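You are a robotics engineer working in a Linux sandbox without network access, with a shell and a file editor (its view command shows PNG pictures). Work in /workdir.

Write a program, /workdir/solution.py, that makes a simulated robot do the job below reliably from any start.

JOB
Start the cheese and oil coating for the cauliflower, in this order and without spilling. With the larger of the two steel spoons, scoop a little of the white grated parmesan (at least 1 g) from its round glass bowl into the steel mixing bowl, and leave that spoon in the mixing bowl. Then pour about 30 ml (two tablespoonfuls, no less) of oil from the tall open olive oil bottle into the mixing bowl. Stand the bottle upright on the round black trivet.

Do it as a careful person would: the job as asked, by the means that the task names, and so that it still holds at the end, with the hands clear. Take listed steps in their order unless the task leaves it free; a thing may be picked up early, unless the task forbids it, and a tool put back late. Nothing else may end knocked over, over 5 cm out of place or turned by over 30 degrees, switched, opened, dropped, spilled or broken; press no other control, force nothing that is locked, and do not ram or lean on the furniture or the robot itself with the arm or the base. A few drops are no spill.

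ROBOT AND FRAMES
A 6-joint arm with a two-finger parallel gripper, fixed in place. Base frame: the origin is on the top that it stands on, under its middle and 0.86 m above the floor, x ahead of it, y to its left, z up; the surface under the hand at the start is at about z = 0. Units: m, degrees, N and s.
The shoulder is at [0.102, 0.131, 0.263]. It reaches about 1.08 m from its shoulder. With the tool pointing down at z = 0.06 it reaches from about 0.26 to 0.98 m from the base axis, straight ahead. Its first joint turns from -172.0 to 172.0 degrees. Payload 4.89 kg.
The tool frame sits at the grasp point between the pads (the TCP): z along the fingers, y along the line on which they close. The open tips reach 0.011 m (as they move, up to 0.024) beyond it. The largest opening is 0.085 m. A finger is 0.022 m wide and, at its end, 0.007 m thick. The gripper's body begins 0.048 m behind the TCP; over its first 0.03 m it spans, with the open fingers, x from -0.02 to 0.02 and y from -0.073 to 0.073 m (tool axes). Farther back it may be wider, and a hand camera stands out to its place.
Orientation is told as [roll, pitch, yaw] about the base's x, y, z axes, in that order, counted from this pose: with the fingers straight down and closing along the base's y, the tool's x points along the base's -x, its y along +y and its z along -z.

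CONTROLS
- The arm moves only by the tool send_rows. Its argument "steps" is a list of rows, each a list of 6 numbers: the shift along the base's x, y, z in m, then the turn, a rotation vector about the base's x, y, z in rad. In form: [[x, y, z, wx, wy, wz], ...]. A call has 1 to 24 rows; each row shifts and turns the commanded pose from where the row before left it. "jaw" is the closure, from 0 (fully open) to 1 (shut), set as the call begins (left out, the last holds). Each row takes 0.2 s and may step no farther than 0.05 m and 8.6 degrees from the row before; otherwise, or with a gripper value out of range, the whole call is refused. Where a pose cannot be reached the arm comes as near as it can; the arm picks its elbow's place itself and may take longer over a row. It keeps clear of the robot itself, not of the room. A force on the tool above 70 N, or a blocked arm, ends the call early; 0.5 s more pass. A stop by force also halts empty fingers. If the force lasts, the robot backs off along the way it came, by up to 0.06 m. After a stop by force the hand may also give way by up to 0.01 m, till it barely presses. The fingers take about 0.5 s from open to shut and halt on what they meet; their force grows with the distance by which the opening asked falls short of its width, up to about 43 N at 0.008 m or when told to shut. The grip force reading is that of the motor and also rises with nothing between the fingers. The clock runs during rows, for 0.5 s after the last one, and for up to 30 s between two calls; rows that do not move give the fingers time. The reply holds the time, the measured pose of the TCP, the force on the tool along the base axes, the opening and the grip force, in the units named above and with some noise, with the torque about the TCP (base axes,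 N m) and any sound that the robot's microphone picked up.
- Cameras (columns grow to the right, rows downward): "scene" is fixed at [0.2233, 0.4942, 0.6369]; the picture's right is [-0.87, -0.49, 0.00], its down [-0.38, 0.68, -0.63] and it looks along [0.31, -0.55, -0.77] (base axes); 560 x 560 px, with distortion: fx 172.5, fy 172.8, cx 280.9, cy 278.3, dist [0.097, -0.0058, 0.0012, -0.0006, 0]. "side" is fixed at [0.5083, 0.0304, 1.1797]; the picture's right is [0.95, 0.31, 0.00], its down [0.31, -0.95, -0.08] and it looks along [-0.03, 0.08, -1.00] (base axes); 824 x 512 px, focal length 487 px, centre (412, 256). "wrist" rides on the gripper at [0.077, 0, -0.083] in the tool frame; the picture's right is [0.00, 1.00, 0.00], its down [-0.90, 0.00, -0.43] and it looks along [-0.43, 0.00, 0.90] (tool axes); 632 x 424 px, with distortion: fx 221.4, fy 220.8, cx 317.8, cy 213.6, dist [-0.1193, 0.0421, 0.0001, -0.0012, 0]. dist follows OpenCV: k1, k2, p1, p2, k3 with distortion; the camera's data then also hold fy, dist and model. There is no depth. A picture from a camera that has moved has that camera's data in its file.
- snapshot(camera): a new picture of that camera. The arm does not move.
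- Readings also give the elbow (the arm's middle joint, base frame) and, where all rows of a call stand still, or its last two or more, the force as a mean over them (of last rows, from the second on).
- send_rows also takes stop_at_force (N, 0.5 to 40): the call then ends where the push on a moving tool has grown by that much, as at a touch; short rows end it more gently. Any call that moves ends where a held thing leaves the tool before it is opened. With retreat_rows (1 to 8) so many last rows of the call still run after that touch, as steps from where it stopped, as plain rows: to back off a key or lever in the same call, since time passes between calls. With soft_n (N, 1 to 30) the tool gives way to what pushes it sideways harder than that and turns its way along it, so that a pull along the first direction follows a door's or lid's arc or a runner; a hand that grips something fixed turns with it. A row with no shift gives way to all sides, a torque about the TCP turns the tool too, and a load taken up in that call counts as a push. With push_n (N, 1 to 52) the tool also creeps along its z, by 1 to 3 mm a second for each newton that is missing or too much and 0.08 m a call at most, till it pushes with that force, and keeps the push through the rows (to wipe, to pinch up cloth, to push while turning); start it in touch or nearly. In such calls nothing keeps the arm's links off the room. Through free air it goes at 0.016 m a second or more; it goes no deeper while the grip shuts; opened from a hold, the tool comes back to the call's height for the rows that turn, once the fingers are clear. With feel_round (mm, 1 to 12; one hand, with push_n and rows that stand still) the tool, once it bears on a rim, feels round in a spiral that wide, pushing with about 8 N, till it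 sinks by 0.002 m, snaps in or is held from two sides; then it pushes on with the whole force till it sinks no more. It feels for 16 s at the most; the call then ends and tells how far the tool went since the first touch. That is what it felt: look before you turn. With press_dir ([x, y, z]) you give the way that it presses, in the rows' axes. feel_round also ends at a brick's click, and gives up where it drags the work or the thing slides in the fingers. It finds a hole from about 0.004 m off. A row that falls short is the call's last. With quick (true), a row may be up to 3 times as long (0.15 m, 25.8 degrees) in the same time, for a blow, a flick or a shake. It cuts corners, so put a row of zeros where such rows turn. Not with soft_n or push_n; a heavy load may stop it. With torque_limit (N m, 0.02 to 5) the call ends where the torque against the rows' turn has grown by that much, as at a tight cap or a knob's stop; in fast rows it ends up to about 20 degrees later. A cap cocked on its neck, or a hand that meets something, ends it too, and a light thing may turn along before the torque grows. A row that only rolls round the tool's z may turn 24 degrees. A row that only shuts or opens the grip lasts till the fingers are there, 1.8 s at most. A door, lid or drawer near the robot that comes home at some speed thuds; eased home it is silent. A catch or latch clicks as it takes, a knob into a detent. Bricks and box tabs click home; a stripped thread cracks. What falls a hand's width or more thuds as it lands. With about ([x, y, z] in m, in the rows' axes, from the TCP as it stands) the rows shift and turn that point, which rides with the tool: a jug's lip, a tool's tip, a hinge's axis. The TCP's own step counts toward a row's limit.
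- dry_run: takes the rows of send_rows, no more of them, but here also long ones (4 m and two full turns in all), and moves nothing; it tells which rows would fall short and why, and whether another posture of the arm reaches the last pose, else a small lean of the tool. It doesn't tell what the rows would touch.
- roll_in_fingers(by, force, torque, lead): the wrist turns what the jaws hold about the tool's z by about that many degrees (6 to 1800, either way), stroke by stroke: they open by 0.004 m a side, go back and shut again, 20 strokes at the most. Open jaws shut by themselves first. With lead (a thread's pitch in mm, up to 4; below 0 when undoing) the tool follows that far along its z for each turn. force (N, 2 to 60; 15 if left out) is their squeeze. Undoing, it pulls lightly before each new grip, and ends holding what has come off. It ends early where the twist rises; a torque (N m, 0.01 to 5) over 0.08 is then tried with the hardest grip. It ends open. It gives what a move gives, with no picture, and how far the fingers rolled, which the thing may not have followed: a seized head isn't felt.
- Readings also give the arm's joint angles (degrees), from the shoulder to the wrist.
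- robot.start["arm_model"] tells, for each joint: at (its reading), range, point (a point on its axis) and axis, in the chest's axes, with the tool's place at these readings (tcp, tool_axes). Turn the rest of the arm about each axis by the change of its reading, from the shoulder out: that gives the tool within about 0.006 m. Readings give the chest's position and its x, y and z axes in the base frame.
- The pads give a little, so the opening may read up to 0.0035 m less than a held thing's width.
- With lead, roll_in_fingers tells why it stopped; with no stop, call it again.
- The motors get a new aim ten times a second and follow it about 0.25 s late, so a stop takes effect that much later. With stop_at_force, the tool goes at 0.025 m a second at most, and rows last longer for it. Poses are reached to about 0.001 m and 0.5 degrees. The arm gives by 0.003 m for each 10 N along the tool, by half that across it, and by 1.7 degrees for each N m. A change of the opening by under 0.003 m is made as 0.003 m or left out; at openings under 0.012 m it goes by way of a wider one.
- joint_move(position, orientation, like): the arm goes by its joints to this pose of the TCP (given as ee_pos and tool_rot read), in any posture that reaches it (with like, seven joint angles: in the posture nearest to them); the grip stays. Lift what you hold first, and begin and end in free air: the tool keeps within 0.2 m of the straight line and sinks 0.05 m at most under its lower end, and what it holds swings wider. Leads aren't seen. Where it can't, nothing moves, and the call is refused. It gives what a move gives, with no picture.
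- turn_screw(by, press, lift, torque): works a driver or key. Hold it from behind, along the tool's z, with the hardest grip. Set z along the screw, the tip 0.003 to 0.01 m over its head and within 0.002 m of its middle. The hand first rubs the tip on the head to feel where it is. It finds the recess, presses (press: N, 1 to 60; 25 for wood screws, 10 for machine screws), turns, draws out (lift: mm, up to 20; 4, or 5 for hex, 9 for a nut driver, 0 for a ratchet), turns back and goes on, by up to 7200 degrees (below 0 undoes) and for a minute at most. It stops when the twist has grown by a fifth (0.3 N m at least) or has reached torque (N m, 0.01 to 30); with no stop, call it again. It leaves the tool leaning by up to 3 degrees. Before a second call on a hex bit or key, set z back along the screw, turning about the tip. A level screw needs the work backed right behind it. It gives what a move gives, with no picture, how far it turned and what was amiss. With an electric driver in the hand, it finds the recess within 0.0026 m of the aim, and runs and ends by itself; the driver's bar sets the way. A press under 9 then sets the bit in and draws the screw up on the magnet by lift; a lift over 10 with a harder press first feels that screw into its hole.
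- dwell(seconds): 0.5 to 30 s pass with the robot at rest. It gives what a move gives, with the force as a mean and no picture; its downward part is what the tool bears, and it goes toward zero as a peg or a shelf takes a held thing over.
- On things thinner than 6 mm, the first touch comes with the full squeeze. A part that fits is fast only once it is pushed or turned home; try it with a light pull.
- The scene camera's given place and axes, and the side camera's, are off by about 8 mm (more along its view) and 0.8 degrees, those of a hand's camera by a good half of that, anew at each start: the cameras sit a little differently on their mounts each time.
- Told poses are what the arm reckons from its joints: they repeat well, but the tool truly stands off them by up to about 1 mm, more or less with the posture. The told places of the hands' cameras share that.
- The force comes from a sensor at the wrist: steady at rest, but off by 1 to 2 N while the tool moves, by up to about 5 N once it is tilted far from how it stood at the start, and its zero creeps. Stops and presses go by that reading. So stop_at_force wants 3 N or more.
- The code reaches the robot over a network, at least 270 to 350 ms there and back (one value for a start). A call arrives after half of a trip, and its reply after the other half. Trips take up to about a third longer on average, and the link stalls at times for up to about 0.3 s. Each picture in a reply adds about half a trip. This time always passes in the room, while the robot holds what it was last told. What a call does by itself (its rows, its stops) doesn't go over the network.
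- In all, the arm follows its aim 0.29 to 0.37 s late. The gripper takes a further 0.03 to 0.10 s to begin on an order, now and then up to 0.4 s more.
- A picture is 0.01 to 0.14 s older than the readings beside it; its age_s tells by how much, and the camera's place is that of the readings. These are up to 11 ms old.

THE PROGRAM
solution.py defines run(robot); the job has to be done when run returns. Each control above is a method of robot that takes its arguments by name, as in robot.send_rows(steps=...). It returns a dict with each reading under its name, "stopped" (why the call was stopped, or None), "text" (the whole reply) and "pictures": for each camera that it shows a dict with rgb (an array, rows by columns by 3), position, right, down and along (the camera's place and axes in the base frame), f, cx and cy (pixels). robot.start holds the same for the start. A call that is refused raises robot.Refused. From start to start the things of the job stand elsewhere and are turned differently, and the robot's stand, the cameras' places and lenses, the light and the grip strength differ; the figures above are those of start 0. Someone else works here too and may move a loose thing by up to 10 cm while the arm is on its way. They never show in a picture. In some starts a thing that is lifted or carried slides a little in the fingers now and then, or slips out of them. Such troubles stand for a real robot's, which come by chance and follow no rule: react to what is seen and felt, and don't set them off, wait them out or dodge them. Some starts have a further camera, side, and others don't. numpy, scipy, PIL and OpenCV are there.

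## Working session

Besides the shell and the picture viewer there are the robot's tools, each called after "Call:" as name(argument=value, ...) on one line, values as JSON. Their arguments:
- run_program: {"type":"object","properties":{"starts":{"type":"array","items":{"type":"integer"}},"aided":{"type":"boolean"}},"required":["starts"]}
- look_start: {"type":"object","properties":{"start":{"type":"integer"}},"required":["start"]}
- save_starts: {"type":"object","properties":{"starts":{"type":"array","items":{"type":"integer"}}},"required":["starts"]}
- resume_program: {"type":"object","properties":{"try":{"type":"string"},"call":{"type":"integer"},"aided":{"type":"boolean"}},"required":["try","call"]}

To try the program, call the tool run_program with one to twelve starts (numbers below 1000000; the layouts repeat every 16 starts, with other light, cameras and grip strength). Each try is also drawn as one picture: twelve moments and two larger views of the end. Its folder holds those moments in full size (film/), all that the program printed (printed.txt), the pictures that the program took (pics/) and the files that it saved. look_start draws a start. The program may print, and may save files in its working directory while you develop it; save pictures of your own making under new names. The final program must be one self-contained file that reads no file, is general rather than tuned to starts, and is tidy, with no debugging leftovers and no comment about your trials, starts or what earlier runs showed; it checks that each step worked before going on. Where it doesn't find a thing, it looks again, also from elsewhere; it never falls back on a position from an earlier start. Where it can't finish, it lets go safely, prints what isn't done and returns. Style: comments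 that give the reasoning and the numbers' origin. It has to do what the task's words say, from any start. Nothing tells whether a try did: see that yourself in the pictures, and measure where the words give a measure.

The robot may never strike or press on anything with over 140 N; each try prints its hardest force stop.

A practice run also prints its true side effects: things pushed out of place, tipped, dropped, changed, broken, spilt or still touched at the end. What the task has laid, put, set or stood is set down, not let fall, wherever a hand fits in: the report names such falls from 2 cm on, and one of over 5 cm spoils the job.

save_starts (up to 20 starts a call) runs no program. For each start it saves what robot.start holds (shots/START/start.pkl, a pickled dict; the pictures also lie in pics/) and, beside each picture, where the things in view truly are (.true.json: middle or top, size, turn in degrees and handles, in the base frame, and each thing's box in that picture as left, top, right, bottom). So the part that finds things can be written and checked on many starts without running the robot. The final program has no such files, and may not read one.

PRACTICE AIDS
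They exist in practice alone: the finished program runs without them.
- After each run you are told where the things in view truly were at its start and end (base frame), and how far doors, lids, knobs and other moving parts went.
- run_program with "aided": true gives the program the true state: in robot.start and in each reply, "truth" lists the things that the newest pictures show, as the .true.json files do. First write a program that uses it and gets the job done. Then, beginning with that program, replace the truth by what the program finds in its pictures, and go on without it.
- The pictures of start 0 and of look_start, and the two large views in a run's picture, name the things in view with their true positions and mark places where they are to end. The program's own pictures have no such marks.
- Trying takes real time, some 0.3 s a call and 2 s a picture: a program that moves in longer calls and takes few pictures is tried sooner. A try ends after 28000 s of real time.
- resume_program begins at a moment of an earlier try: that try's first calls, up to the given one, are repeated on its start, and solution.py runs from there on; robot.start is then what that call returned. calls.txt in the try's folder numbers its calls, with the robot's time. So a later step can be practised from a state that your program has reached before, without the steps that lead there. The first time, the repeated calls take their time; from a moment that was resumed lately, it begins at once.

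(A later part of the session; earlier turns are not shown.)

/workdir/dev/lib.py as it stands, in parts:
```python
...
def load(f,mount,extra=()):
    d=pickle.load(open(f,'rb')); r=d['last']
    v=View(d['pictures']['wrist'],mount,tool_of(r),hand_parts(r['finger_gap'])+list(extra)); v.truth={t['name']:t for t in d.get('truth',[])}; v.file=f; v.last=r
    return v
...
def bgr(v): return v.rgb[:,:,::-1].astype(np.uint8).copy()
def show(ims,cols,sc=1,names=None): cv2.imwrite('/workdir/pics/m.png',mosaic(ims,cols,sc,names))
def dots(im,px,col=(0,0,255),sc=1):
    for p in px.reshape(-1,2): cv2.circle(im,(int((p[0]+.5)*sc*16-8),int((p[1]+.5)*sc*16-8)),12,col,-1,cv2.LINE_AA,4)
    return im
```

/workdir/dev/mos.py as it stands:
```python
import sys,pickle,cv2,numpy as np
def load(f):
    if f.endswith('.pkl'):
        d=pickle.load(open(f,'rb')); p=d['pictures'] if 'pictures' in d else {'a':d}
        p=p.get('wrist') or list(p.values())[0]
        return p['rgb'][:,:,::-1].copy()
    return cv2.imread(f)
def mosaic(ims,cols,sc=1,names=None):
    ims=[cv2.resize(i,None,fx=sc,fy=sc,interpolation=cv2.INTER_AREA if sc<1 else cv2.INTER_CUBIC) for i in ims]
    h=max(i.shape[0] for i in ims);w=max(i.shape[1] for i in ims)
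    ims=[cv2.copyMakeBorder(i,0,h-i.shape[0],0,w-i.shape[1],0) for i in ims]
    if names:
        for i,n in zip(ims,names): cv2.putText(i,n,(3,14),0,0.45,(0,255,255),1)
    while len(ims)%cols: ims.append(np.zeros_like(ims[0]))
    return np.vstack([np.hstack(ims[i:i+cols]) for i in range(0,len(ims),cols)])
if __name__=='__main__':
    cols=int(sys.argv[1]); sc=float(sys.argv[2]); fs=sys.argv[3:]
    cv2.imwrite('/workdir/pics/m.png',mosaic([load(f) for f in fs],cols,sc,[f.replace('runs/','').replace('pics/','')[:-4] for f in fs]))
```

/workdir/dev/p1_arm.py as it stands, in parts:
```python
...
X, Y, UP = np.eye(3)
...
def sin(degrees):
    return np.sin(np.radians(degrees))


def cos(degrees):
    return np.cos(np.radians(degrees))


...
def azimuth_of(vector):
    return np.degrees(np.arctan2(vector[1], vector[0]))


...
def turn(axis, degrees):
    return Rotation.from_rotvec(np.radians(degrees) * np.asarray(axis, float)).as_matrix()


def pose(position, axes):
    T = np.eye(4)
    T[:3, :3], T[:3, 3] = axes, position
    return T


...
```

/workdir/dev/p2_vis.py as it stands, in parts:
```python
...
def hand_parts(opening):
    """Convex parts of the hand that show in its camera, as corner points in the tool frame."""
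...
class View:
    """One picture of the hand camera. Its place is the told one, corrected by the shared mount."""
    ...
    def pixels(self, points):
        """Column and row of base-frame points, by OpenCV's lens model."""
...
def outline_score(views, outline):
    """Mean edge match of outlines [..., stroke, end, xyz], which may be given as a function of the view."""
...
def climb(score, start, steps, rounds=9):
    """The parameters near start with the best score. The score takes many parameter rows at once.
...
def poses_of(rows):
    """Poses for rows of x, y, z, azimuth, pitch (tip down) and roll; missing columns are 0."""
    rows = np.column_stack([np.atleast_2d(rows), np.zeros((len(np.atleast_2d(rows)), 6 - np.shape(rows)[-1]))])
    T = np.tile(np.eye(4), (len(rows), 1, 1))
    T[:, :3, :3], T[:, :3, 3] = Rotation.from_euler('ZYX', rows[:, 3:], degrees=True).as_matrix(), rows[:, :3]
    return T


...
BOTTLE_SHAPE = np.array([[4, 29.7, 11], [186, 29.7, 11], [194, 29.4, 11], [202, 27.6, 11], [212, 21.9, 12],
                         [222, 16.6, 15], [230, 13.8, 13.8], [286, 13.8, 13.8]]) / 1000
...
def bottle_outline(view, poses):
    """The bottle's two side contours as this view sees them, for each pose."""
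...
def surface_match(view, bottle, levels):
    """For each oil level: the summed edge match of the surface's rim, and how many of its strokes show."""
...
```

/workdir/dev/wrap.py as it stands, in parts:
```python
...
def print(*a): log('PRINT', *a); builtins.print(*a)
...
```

View /workdir/pics/m.png

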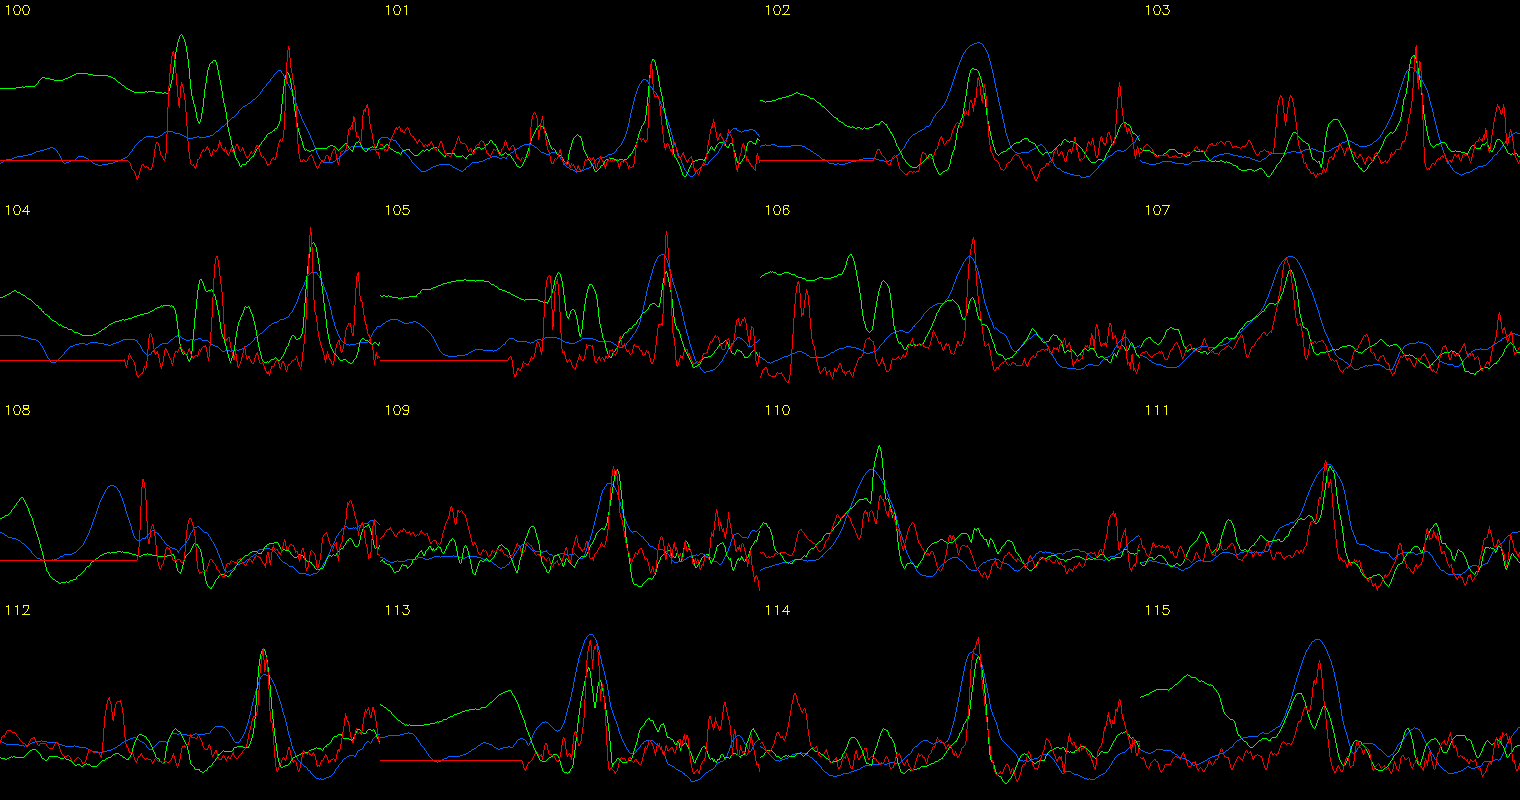

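```bash
cd /workdir
ls runs/007_start0 runs/010_start0 runs/006_start0; cat runs/007_start0/log.txt | cut -c1-150 | head -90; cd dev; python3 mos.py 4 0.7 $(ls ../runs/010_start{0,16}/pics/*wrist.png | head -16)
```

```text
runs/006_start0:
c.pkl
calls.txt
film
film.png
log.txt
pics
printed.txt
solution.py

runs/007_start0:
calls.txt
film
film.png
log.txt
p72.pkl
p86.pkl
p87.pkl
pics
printed.txt
s86.pkl
s87.pkl
side.pkl
solution.py
t86.pkl
t87.pkl
u0.pkl
u1.pkl

runs/010_start0:
calls.txt
film
film.png
g0.pkl
g1.pkl
g2.pkl
h0.pkl
h00.pkl
h1.pkl
h2.pkl
log.txt
m0.pkl
m1.pkl
m2.pkl
m3.pkl
m4.pkl
pics
printed.txt
solution.py
rows 5 t 25.6 err [-0.5  0.3 -0.9] [-0.2   0.04 -0.1 ] q [-19.8  37.7   0.   92.   39.7 -85.3  -0.2] F [2.0, 2.9, -2.6] gap 0.0612 43.2 None 
rows 24 t 31.4 err [-0.5426 -0.6191 -1.1   ] [-0.2  -0.01 -0.12] q [   8.4   14.     0.   132.6   56.8 -136.5   -0.4] F [2.4, 0.9, -1.6] gap 0.0612 42
rows 2 t 32.8 err [-1.0128 -0.4123 -1.1   ] [-0.19  0.05  0.1 ] q [  12.6   13.1    0.   133.8   57.  -142.6   -0.3] F [1.1, 0.8, -2.1] gap 0.0612 42.
  dwell up 34.6 [1.25, 0.88, -1.99] [0.24, 0.52, -0.16] [113.2, 89.8, -106.7] 0.0612 
{'name': 'olive oil bottle', 'centre': [0.52, 0.043, 0.273], 'size': [0.062, 0.062, 0.288], 'yaw': -40.0, 'tilt': 0, 'foot_top_z': [0.129, 0.417]}
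rows 16 t 39.5 err [-0.5319  0.1902 -0.7705] [-0.37  0.03  0.21] q [   6.3   22.4    0.   143.3   75.9 -136.1   44.5] F [1.7, 1.5, -0.7] gap 0.0612 43
rows 14 t 43.3 err [-0.9596  0.0606 -0.0401] [-0.08  0.06  0.  ] q [  12.1   30.6    0.   136.3   76.9 -142.1   71.9] F [1.6, 0.7, -2.1] gap 0.0612 42
rows 1 t 44.9 err [-0.9432 -0.1349 -0.1197] [-0.15  0.13 -0.  ] q [  12.1   30.9    0.   136.1   77.  -142.2   72.9] F [1.1, 0.8, -1.9] gap 0.0612 42.
  dwell 73.0 46.3 [0.94, 0.87, -2.15] [0.09, 0.6, -0.11] [-90.0, 17.2, 49.9] 0.0612 
  dwell 73.0 47.6 [0.93, 0.89, -2.19] [0.06, 0.57, -0.11] [-90.0, 17.2, 49.9] 0.0612 
  dwell 73.0 48.9 [0.93, 0.86, -2.2] [0.09, 0.6, -0.1] [-90.0, 17.2, 49.9] 0.0612 
rows 1 t 50.1 err [-1.0945  0.4081 -0.1147] [0. 0. 0.] q [  12.4   31.2    0.   135.9   77.1 -142.4   74. ] F [1.2, 1.2, -2.0] gap 0.0612 42.7 None 
  dwell 74.0 51.4 [1.25, 1.09, -2.12] [0.09, 0.58, -0.14] [-90.0, 16.0, 50.0] 0.0612 
  dwell 74.0 52.7 [1.25, 1.07, -2.13] [0.11, 0.61, -0.19] [-90.0, 16.0, 50.0] 0.0612 
  dwell 74.0 54.0 [1.25, 1.09, -2.15] [0.09, 0.56, -0.13] [-90.0, 16.0, 50.0] 0.0612 
rows 1 t 55.2 err [-0.5131  0.39   -0.1243] [-0.01  0.14 -0.03] q [  12.4   31.4    0.   135.7   77.  -142.5   75.1] F [1.5, 0.9, -1.3] gap 0.0612 42.
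  dwell 75.0 56.6 [1.51, 0.93, -1.64] [0.14, 0.63, -0.19] [-89.9, 15.1, 50.0] 0.0612 
  dwell 75.0 57.9 [1.53, 0.93, -1.61] [0.16, 0.66, -0.16] [-89.9, 15.1, 50.0] 0.0612 
  dwell 75.0 59.2 [1.54, 0.91, -1.64] [0.16, 0.65, -0.14] [-89.9, 15.1, 50.0] 0.0612 
rows 1 t 60.5 err [-1.1991 -0.1891 -0.4475] [ 0.   0.  -0.1] q [  12.4   31.7    0.   135.8   77.5 -142.5   76. ] F [1.6, 1.0, -0.9] gap 0.0612 43.0 N
  dwell 76.0 61.9 [1.76, 1.14, -1.08] [0.18, 0.68, -0.16] [-90.1, 14.0, 49.9] 0.0612 
  dwell 76.0 63.2 [1.74, 1.16, -1.12] [0.2, 0.71, -0.2] [-90.1, 14.0, 49.9] 0.0612 
  dwell 76.0 64.6 [1.78, 1.14, -1.1] [0.17, 0.68, -0.15] [-90.1, 14.0, 49.9] 0.0612 
rows 1 t 65.7 err [-0.5521 -0.2291 -0.3835] [-0.09  0.2  -0.02] q [  12.5   31.9    0.   135.5   77.4 -142.5   76.9] F [1.4, 1.1, -1.0] gap 0.0612 42.
  dwell 77.0 67.0 [1.6, 1.04, -0.88] [0.19, 0.71, -0.19] [-89.9, 13.2, 50.0] 0.0612 
  dwell 77.0 68.3 [1.6, 1.04, -0.9] [0.19, 0.71, -0.18] [-89.9, 13.2, 50.0] 0.0612 
  dwell 77.0 69.7 [1.6, 1.03, -0.86] [0.19, 0.7, -0.18] [-89.9, 13.2, 50.0] 0.0612 
rows 1 t 70.9 err [-0.0722 -0.3297 -0.6313] [ 0.06  0.07 -0.02] q [  12.5   32.2    0.   135.3   77.3 -142.6   78.2] F [1.4, 0.6, -1.1] gap 0.0612 42.
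  dwell 78.0 72.2 [1.56, 0.72, -1.15] [0.2, 0.69, -0.08] [-89.9, 12.0, 50.0] 0.0612 
  dwell 78.0 73.5 [1.5, 0.69, -1.14] [0.18, 0.67, -0.15] [-89.9, 12.0, 50.0] 0.0612 
  dwell 78.0 74.9 [1.57, 0.74, -1.15] [0.2, 0.7, -0.16] [-89.9, 12.0, 50.0] 0.0612 
rows 1 t 76.1 err [-1.1592  0.3092  0.31  ] [ 0.06  0.08 -0.02] q [  12.7   32.2    0.   135.3   77.3 -142.7   79.1] F [1.1, 0.6, -1.3] gap 0.0612 42.
  dwell 79.0 77.4 [0.98, 0.33, -1.17] [0.18, 0.69, -0.08] [-89.8, 11.0, 50.0] 0.0612 
  dwell 79.0 78.7 [0.98, 0.31, -1.18] [0.16, 0.66, -0.06] [-89.8, 11.0, 50.0] 0.0612 
  dwell 79.0 80.0 [0.99, 0.32, -1.17] [0.18, 0.69, -0.01] [-89.8, 11.0, 50.0] 0.0612 
rows 1 t 81.2 err [-0.7128  0.3877  0.1411] [ 0.05  0.22 -0.03] q [  12.8   32.4    0.   135.1   77.3 -142.8   80.2] F [1.7, 0.6, -1.7] gap 0.0612 42.
  dwell 80.0 82.5 [1.66, 0.69, -1.56] [0.15, 0.64, -0.13] [-89.8, 10.0, 49.9] 0.0612 
  dwell 80.0 83.9 [1.66, 0.69, -1.57] [0.15, 0.64, -0.18] [-89.8, 10.0, 50.0] 0.0612 
  dwell 80.0 85.2 [1.7, 0.71, -1.56] [0.13, 0.6, -0.15] [-89.8, 10.0, 49.9] 0.0612 
rows 1 t 86.5 err [-1.0332 -0.0941 -0.0368] [ 0.06  0.08 -0.12] q [  12.8   32.8    0.   135.2   77.9 -142.8   81.1] F [1.5, 0.9, -1.9] gap 0.0612 42.
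  dwell 81.0 87.8 [1.51, 0.85, -2.06] [0.09, 0.56, -0.14] [-89.9, 8.9, 49.9] 0.0612 
  dwell 81.0 89.2 [1.52, 0.83, -2.04] [0.12, 0.59, -0.16] [-89.9, 8.9, 49.9] 0.0612 
  dwell 81.0 90.5 [1.5, 0.81, -2.09] [0.11, 0.57, -0.12] [-89.9, 8.9, 49.9] 0.0612 
rows 1 t 91.7 err [-0.22   -0.036   0.0769] [-0.28 -0.02 -0.07] q [  12.8   33.2    0.   135.    78.6 -142.9   81.6] F [1.2, 0.9, -1.4] gap 0.0612 42.
  dwell 82.0 93.0 [0.94, 0.76, -1.59] [0.17, 0.62, -0.12] [-90.2, 8.2, 49.9] 0.0612 
  dwell 82.0 94.3 [0.92, 0.75, -1.58] [0.14, 0.6, -0.09] [-90.2, 8.2, 49.9] 0.0612 
  dwell 82.0 95.6 [0.95, 0.74, -1.57] [0.15, 0.6, -0.1] [-90.2, 8.2, 49.9] 0.0612 
rows 1 t 96.8 err [-0.7734 -0.4379 -0.6166] [ 0.14  0.01 -0.11] q [  12.8   32.5    0.   135.    77.3 -142.9   83.3] F [1.1, 0.6, -2.2] gap 0.0612 42.
  dwell 83.0 98.2 [1.05, 0.32, -1.95] [0.13, 0.57, -0.06] [-89.9, 6.9, 49.9] 0.0612 
  dwell 83.0 99.5 [1.06, 0.37, -1.97] [0.14, 0.58, -0.06] [-89.9, 6.9, 49.9] 0.0612 
  dwell 83.0 100.8 [1.02, 0.36, -1.96] [0.13, 0.57, -0.06] [-89.9, 6.9, 49.9] 0.0612 
rows 1 t 102.0 err [-0.8931 -0.5997 -0.1166] [ 0.13  0.15 -0.12] q [  12.8   31.8    0.   135.    76.4 -142.9   84.3] F [1.3, 1.2, -2.3] gap 0.0612 42
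  dwell 84.0 103.3 [1.51, 1.01, -2.28] [0.11, 0.54, -0.22] [-89.8, 6.0, 49.9] 0.0612 
  dwell 84.0 104.7 [1.49, 1.03, -2.28] [0.11, 0.53, -0.19] [-89.8, 6.0, 49.9] 0.0612 
  dwell 84.0 106.0 [1.57, 1.01, -2.32] [0.11, 0.54, -0.18] [-89.8, 6.0, 49.9] 0.0612 
rows 1 t 107.2 err [-0.1791 -0.4214 -0.3221] [-0.22  0.05 -0.09] q [  12.9   31.5    0.   135.    76.7 -142.9   84.6] F [1.4, 0.9, -2.2] gap 0.0612 42
  dwell 85.0 108.7 [1.49, 0.76, -2.0] [0.14, 0.56, -0.15] [-90.1, 5.2, 49.9] 0.0612 
  dwell 85.0 110.0 [1.47, 0.77, -2.0] [0.14, 0.57, -0.16] [-90.1, 5.2, 49.9] 0.0612 
  dwell 85.0 111.3 [1.46, 0.8, -1.99] [0.13, 0.56, -0.16] [-90.1, 5.2, 49.9] 0.0612 
rows 1 t 112.5 err [-1.0314 -0.0029  0.0679] [-0.15  0.13 -0.1 ] q [  13.    30.8    0.   135.    75.8 -143.    85.8] F [1.7, 1.1, -2.1] gap 0.0612 42
  dwell 86.0 113.8 [1.81, 0.99, -2.28] [0.11, 0.53, -0.19] [-90.1, 4.1, 49.9] 0.0612 
  dwell 86.0 115.2 [1.84, 0.96, -2.23] [0.12, 0.53, -0.19] [-90.1, 4.1, 49.9] 0.0612 
  dwell 86.0 116.5 [1.79, 0.96, -2.23] [0.1, 0.52, -0.19] [-90.1, 4.1, 49.9] 0.0612 
  dwell 86.0 119.3 [1.81, 0.95, -2.22] [0.13, 0.54, -0.18] [-90.1, 4.1, 49.9] 0.0612 
  dwell 86.0 120.6 [1.85, 0.93, -2.2] [0.12, 0.52, -0.24] [-90.1, 4.1, 49.9] 0.0612 
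  dwell 86.0 121.9 [1.81, 0.94, -2.18] [0.11, 0.51, -0.21] [-90.1, 4.1, 49.9] 0.0612 
  dwell 86.0 123.2 [1.82, 0.92, -2.16] [0.11, 0.52, -0.19] [-90.1, 4.1, 49.9] 0.0612 
  dwell 86.0 124.5 [1.82, 0.93, -2.17] [0.13, 0.52, -0.21] [-90.1, 4.1, 49.9] 0.0612 
  dwell 86.0 125.8 [1.82, 0.95, -2.16] [0.13, 0.53, -0.22] [-90.1, 4.1, 49.9] 0.0612 
  dwell 86.0 127.2 [1.82, 0.95, -2.13] [0.1, 0.51, -0.19] [-90.1, 4.1, 49.9] 0.0612 
  dwell 86.0 128.5 [1.79, 0.94, -2.11] [0.13, 0.54, -0.18] [-90.1, 4.1, 49.9] 0.0612 
rows 1 t 129.7 err [-1.1499  0.1559 -0.0459] [-0.01  0.14 -0.01] q [  13.    30.2    0.   135.    75.1 -143.1   87. ] F [1.6, 1.1, -1.8] gap 0.0612 42
  dwell 87.0 131.0 [1.59, 1.12, -1.62] [0.12, 0.54, -0.2] [-89.9, 3.1, 50.0] 0.0612 
  dwell 87.0 132.3 [1.61, 1.1, -1.56] [0.17, 0.58, -0.15] [-89.9, 3.1, 50.0] 0.0612 
  dwell 87.0 133.6 [1.6, 1.09, -1.54] [0.14, 0.57, -0.2] [-89.9, 3.1, 50.0] 0.0612 
  dwell 87.0 136.4 [1.61, 1.08, -1.47] [0.16, 0.59, -0.19] [-89.9, 3.1, 50.0] 0.0612 
  dwell 87.0 137.7 [1.59, 1.08, -1.46] [0.15, 0.56, -0.19] [-89.9, 3.1, 50.0] 0.0612 
  dwell 87.0 139.0 [1.6, 1.08, -1.42] [0.13, 0.55, -0.16] [-89.9, 3.1, 50.0] 0.0612 
  dwell 87.0 140.3 [1.6, 1.1, -1.41] [0.16, 0.58, -0.15] [-89.9, 3.1, 50.0] 0.0612 
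  dwell 87.0 141.7 [1.56, 1.08, -1.38] [0.17, 0.6, -0.18] [-89.9, 3.1, 50.0] 0.0612 
  dwell 87.0 143.0 [1.55, 1.09, -1.39] [0.14, 0.56, -0.17] [-89.9, 3.1, 50.0] 0.0612 
  dwell 87.0 144.3 [1.59, 1.08, -1.38] [0.16, 0.59, -0.17] [-89.9, 3.1, 49.9] 0.0612 
  dwell 87.0 145.7 [1.59, 1.1, -1.37] [0.14, 0.57, -0.16] [-89.9, 3.1, 50.0] 0.0612 
rows 8 t 148.3 err [-1.2596 -0.1394 -0.2401] [ 0.28  0.02 -0.16] q [  12.1   30.6    0.   136.2   76.6 -142.2   72.4] F [1.5, 1.1, -1.2] gap 0.0612 42
  dwell back 150.1 [1.34, 0.83, -1.28] [0.12, 0.64, -0.12] [-89.8, 18.1, 49.9] 0.0612 
rows 9 t 153.1 err [-1.4319 -0.3098 -0.1705] [-0.01 -0.17  0.04] q [   6.3   22.2    0.   143.3   75.8 -136.3   44.9] F [1.8, 1.1, -1.8] gap 0.0612 42
rows 15 t 157.0 err [-0.5128  0.4877 -0.6   ] [-0.06 -0.29 -0.1 ] q [  12.8   13.3    0.   133.6   57.4 -143.    -0.3] F [1.3, 0.6, -1.0] gap 0.0612 4
  dwell up 158.8 [1.3, 0.33, -1.31] [0.21, 0.52, -0.08] [110.9, 89.7, -109.3] 0.0612 
{'name': 'olive oil bottle', 'centre': [0.521, 0.043, 0.27], 'size': [0.062, 0.062, 0.288], 'yaw': -40.0, 'tilt': 1, 'foot_top_z': [0.125, 0.414]}
```

View /workdir/pics/m.png

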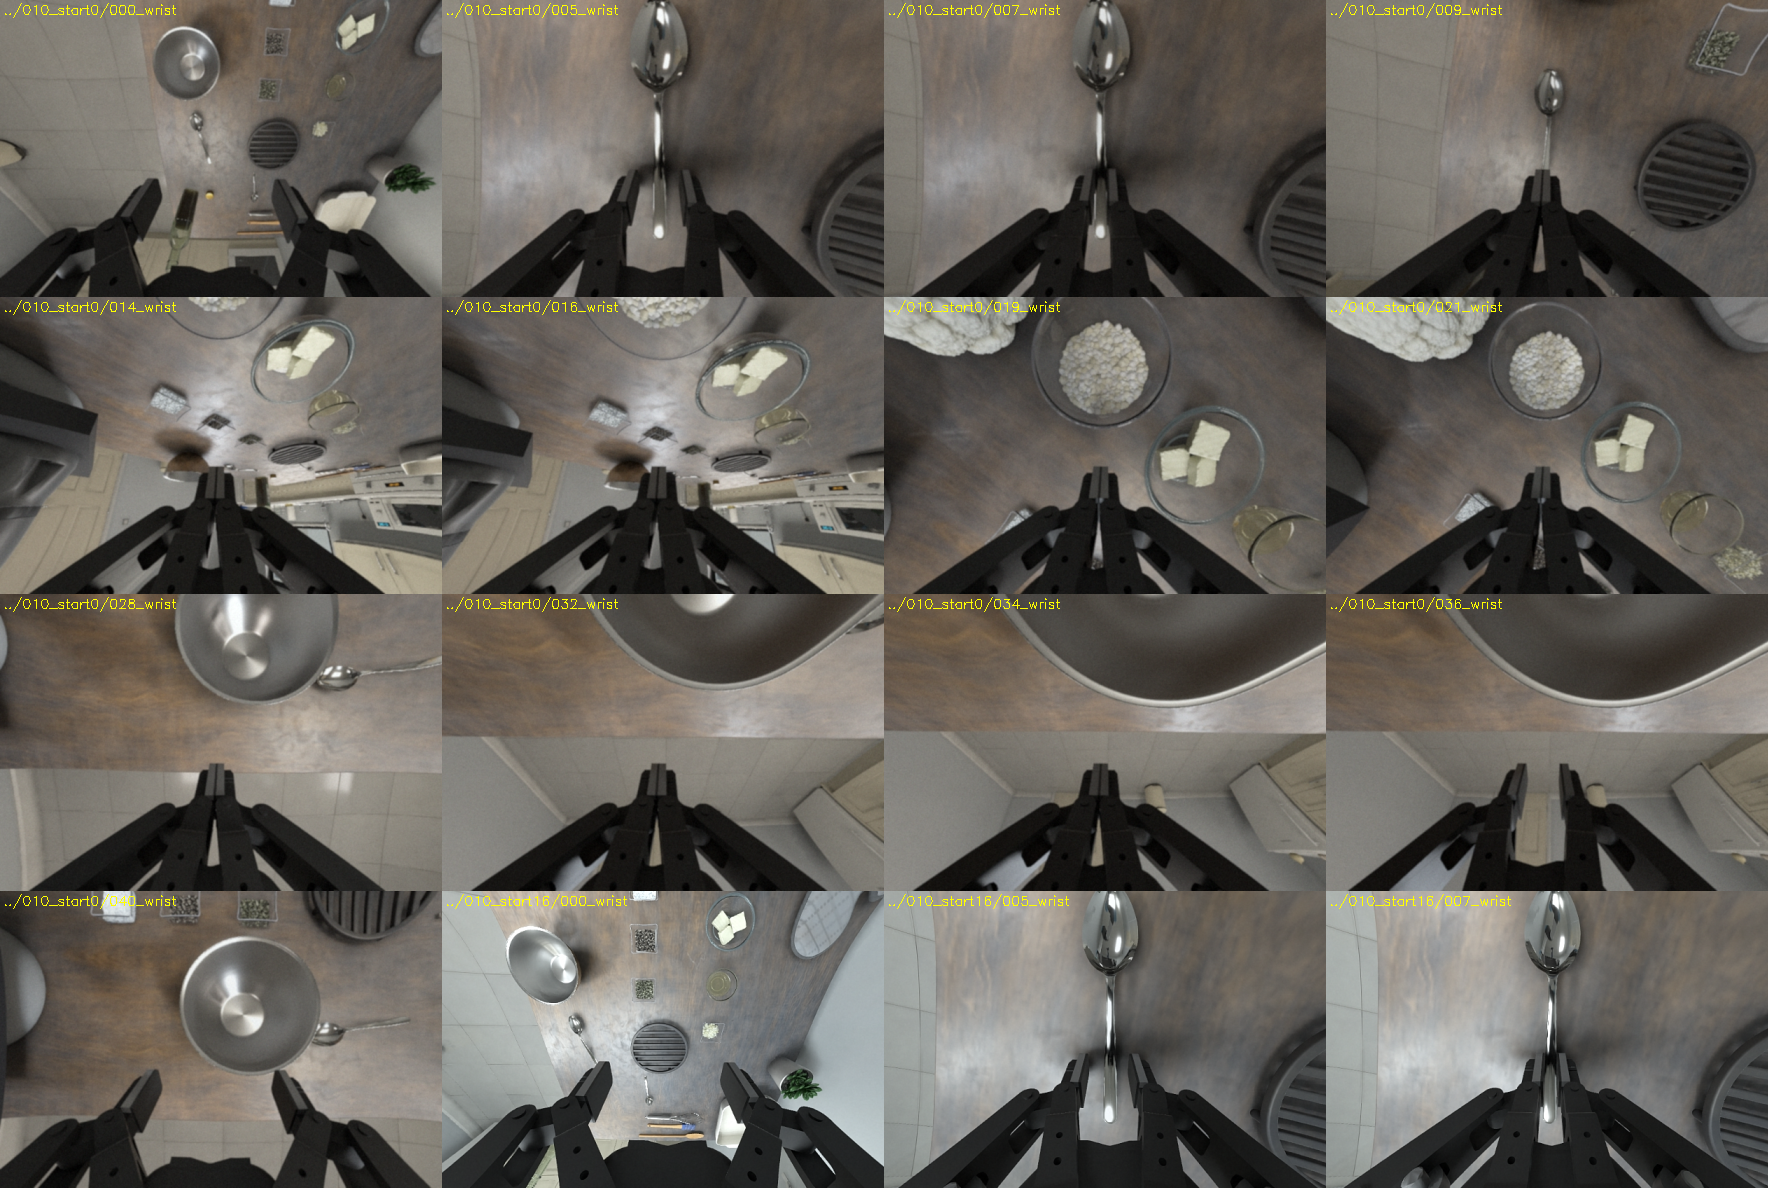

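```bash
cd /workdir/dev; cat > t12.py <<'E'
from lib import *
m=pose(np.array([5.07,-.26,2.48])/1000,Rotation.from_rotvec(np.radians([-.17,-.09,-.25])).as_matrix())
ims=[]
L=np.arange(.10,.195,.00025)
for f in ('u0','u1'):
    d=pickle.load(open('/workdir/runs/007_start0/%s.pkl'%f,'rb')); p=d['pictures']['wrist']
    cam=pose(p['position'],np.c_[p['right'],p['down'],p['along']]); ax=cam[:3,:3]@np.array([[0,1,0],[-.9026,0,-.4305],[-.4305,0,.9026]])
    tool=pose(cam[:3,3]-ax@np.array([.0768,0,-.0826]),ax)
    v=View(p,m,tool,hand_parts(.061)); t=[x for x in d['truth'] if 'bottle' in x['name']][0]
    az=azimuth_of(ax[:,2]); F=pose(tool[:3,3]*[1,1,0]+t['foot_top_z'][0]*UP,turn(UP,az))
    row,s=climb(lambda rows:outline_score([v],lambda v:bottle_outline(v,F@poses_of(rows))),[0]*6,[.003,.001,.004,0,1.5,0.3],12)
    T=F@poses_of(row)[0]; a,n=surface_match(v,T,L); sc=a/(n+10); print(f,row,s,L[sc.argmax()],sc.max(),tool[:3,3],t['centre'])
    ims.append(dots(bgr(v),v.pixels(bottle_outline(v,T[None]))))
show(ims,2,1.3)
def cells(w=.0025,z0=.008):
    z,x=np.meshgrid(np.arange(z0+.00025,.288,.0005),np.arange(-.03,.03,.00025)+.000125,indexing='ij')
    a,c=(np.interp(z,BOTTLE_SHAPE[:,0],BOTTLE_SHAPE[:,k])+.0003-w for k in (1,2))
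    over=np.maximum(np.abs(x)-(a-c),0); width=2*(a-c+np.sqrt(np.maximum(c*c-over**2,0)))*(np.abs(x)<a)
    return z,x,width*.0005*.00025*1e6
z,x,V=cells()
print('area',V[100].sum()*2)
for th in np.arange(78,91,1.):
    cap=V[z*cos(th)-x*sin(th)<=.288*cos(th)-.0105*sin(th)].sum(); print(th,round(cap),round(np.interp(cap,np.cumsum(V.sum(1)),z[:,0])*1000,1))
E
python3 t12.py
```

```text
u0 [ 0.0004 -0.002  -0.      0.      0.0755 -0.4734] 0.40912193 0.14625000000000005 0.318469 [0.5197 0.0431 0.2484] [0.52, 0.043, 0.273]
u1 [ 0.0014 -0.0003 -0.      0.      0.1298 -0.039 ] 0.41306224 0.12625000000000003 0.24553218 [0.5201 0.0438 0.2493] [0.521, 0.043, 0.27]
area 2.9586523610372186
78.0 555 195.3
79.0 539 190.1
80.0 521 183.8
81.0 498 176.0
82.0 469 166.1
83.0 433 154.1
84.0 397 141.9
85.0 361 129.6
86.0 325 117.4
87.0 289 105.3
88.0 253 93.2
89.0 217 81.1
90.0 182 69.1
```

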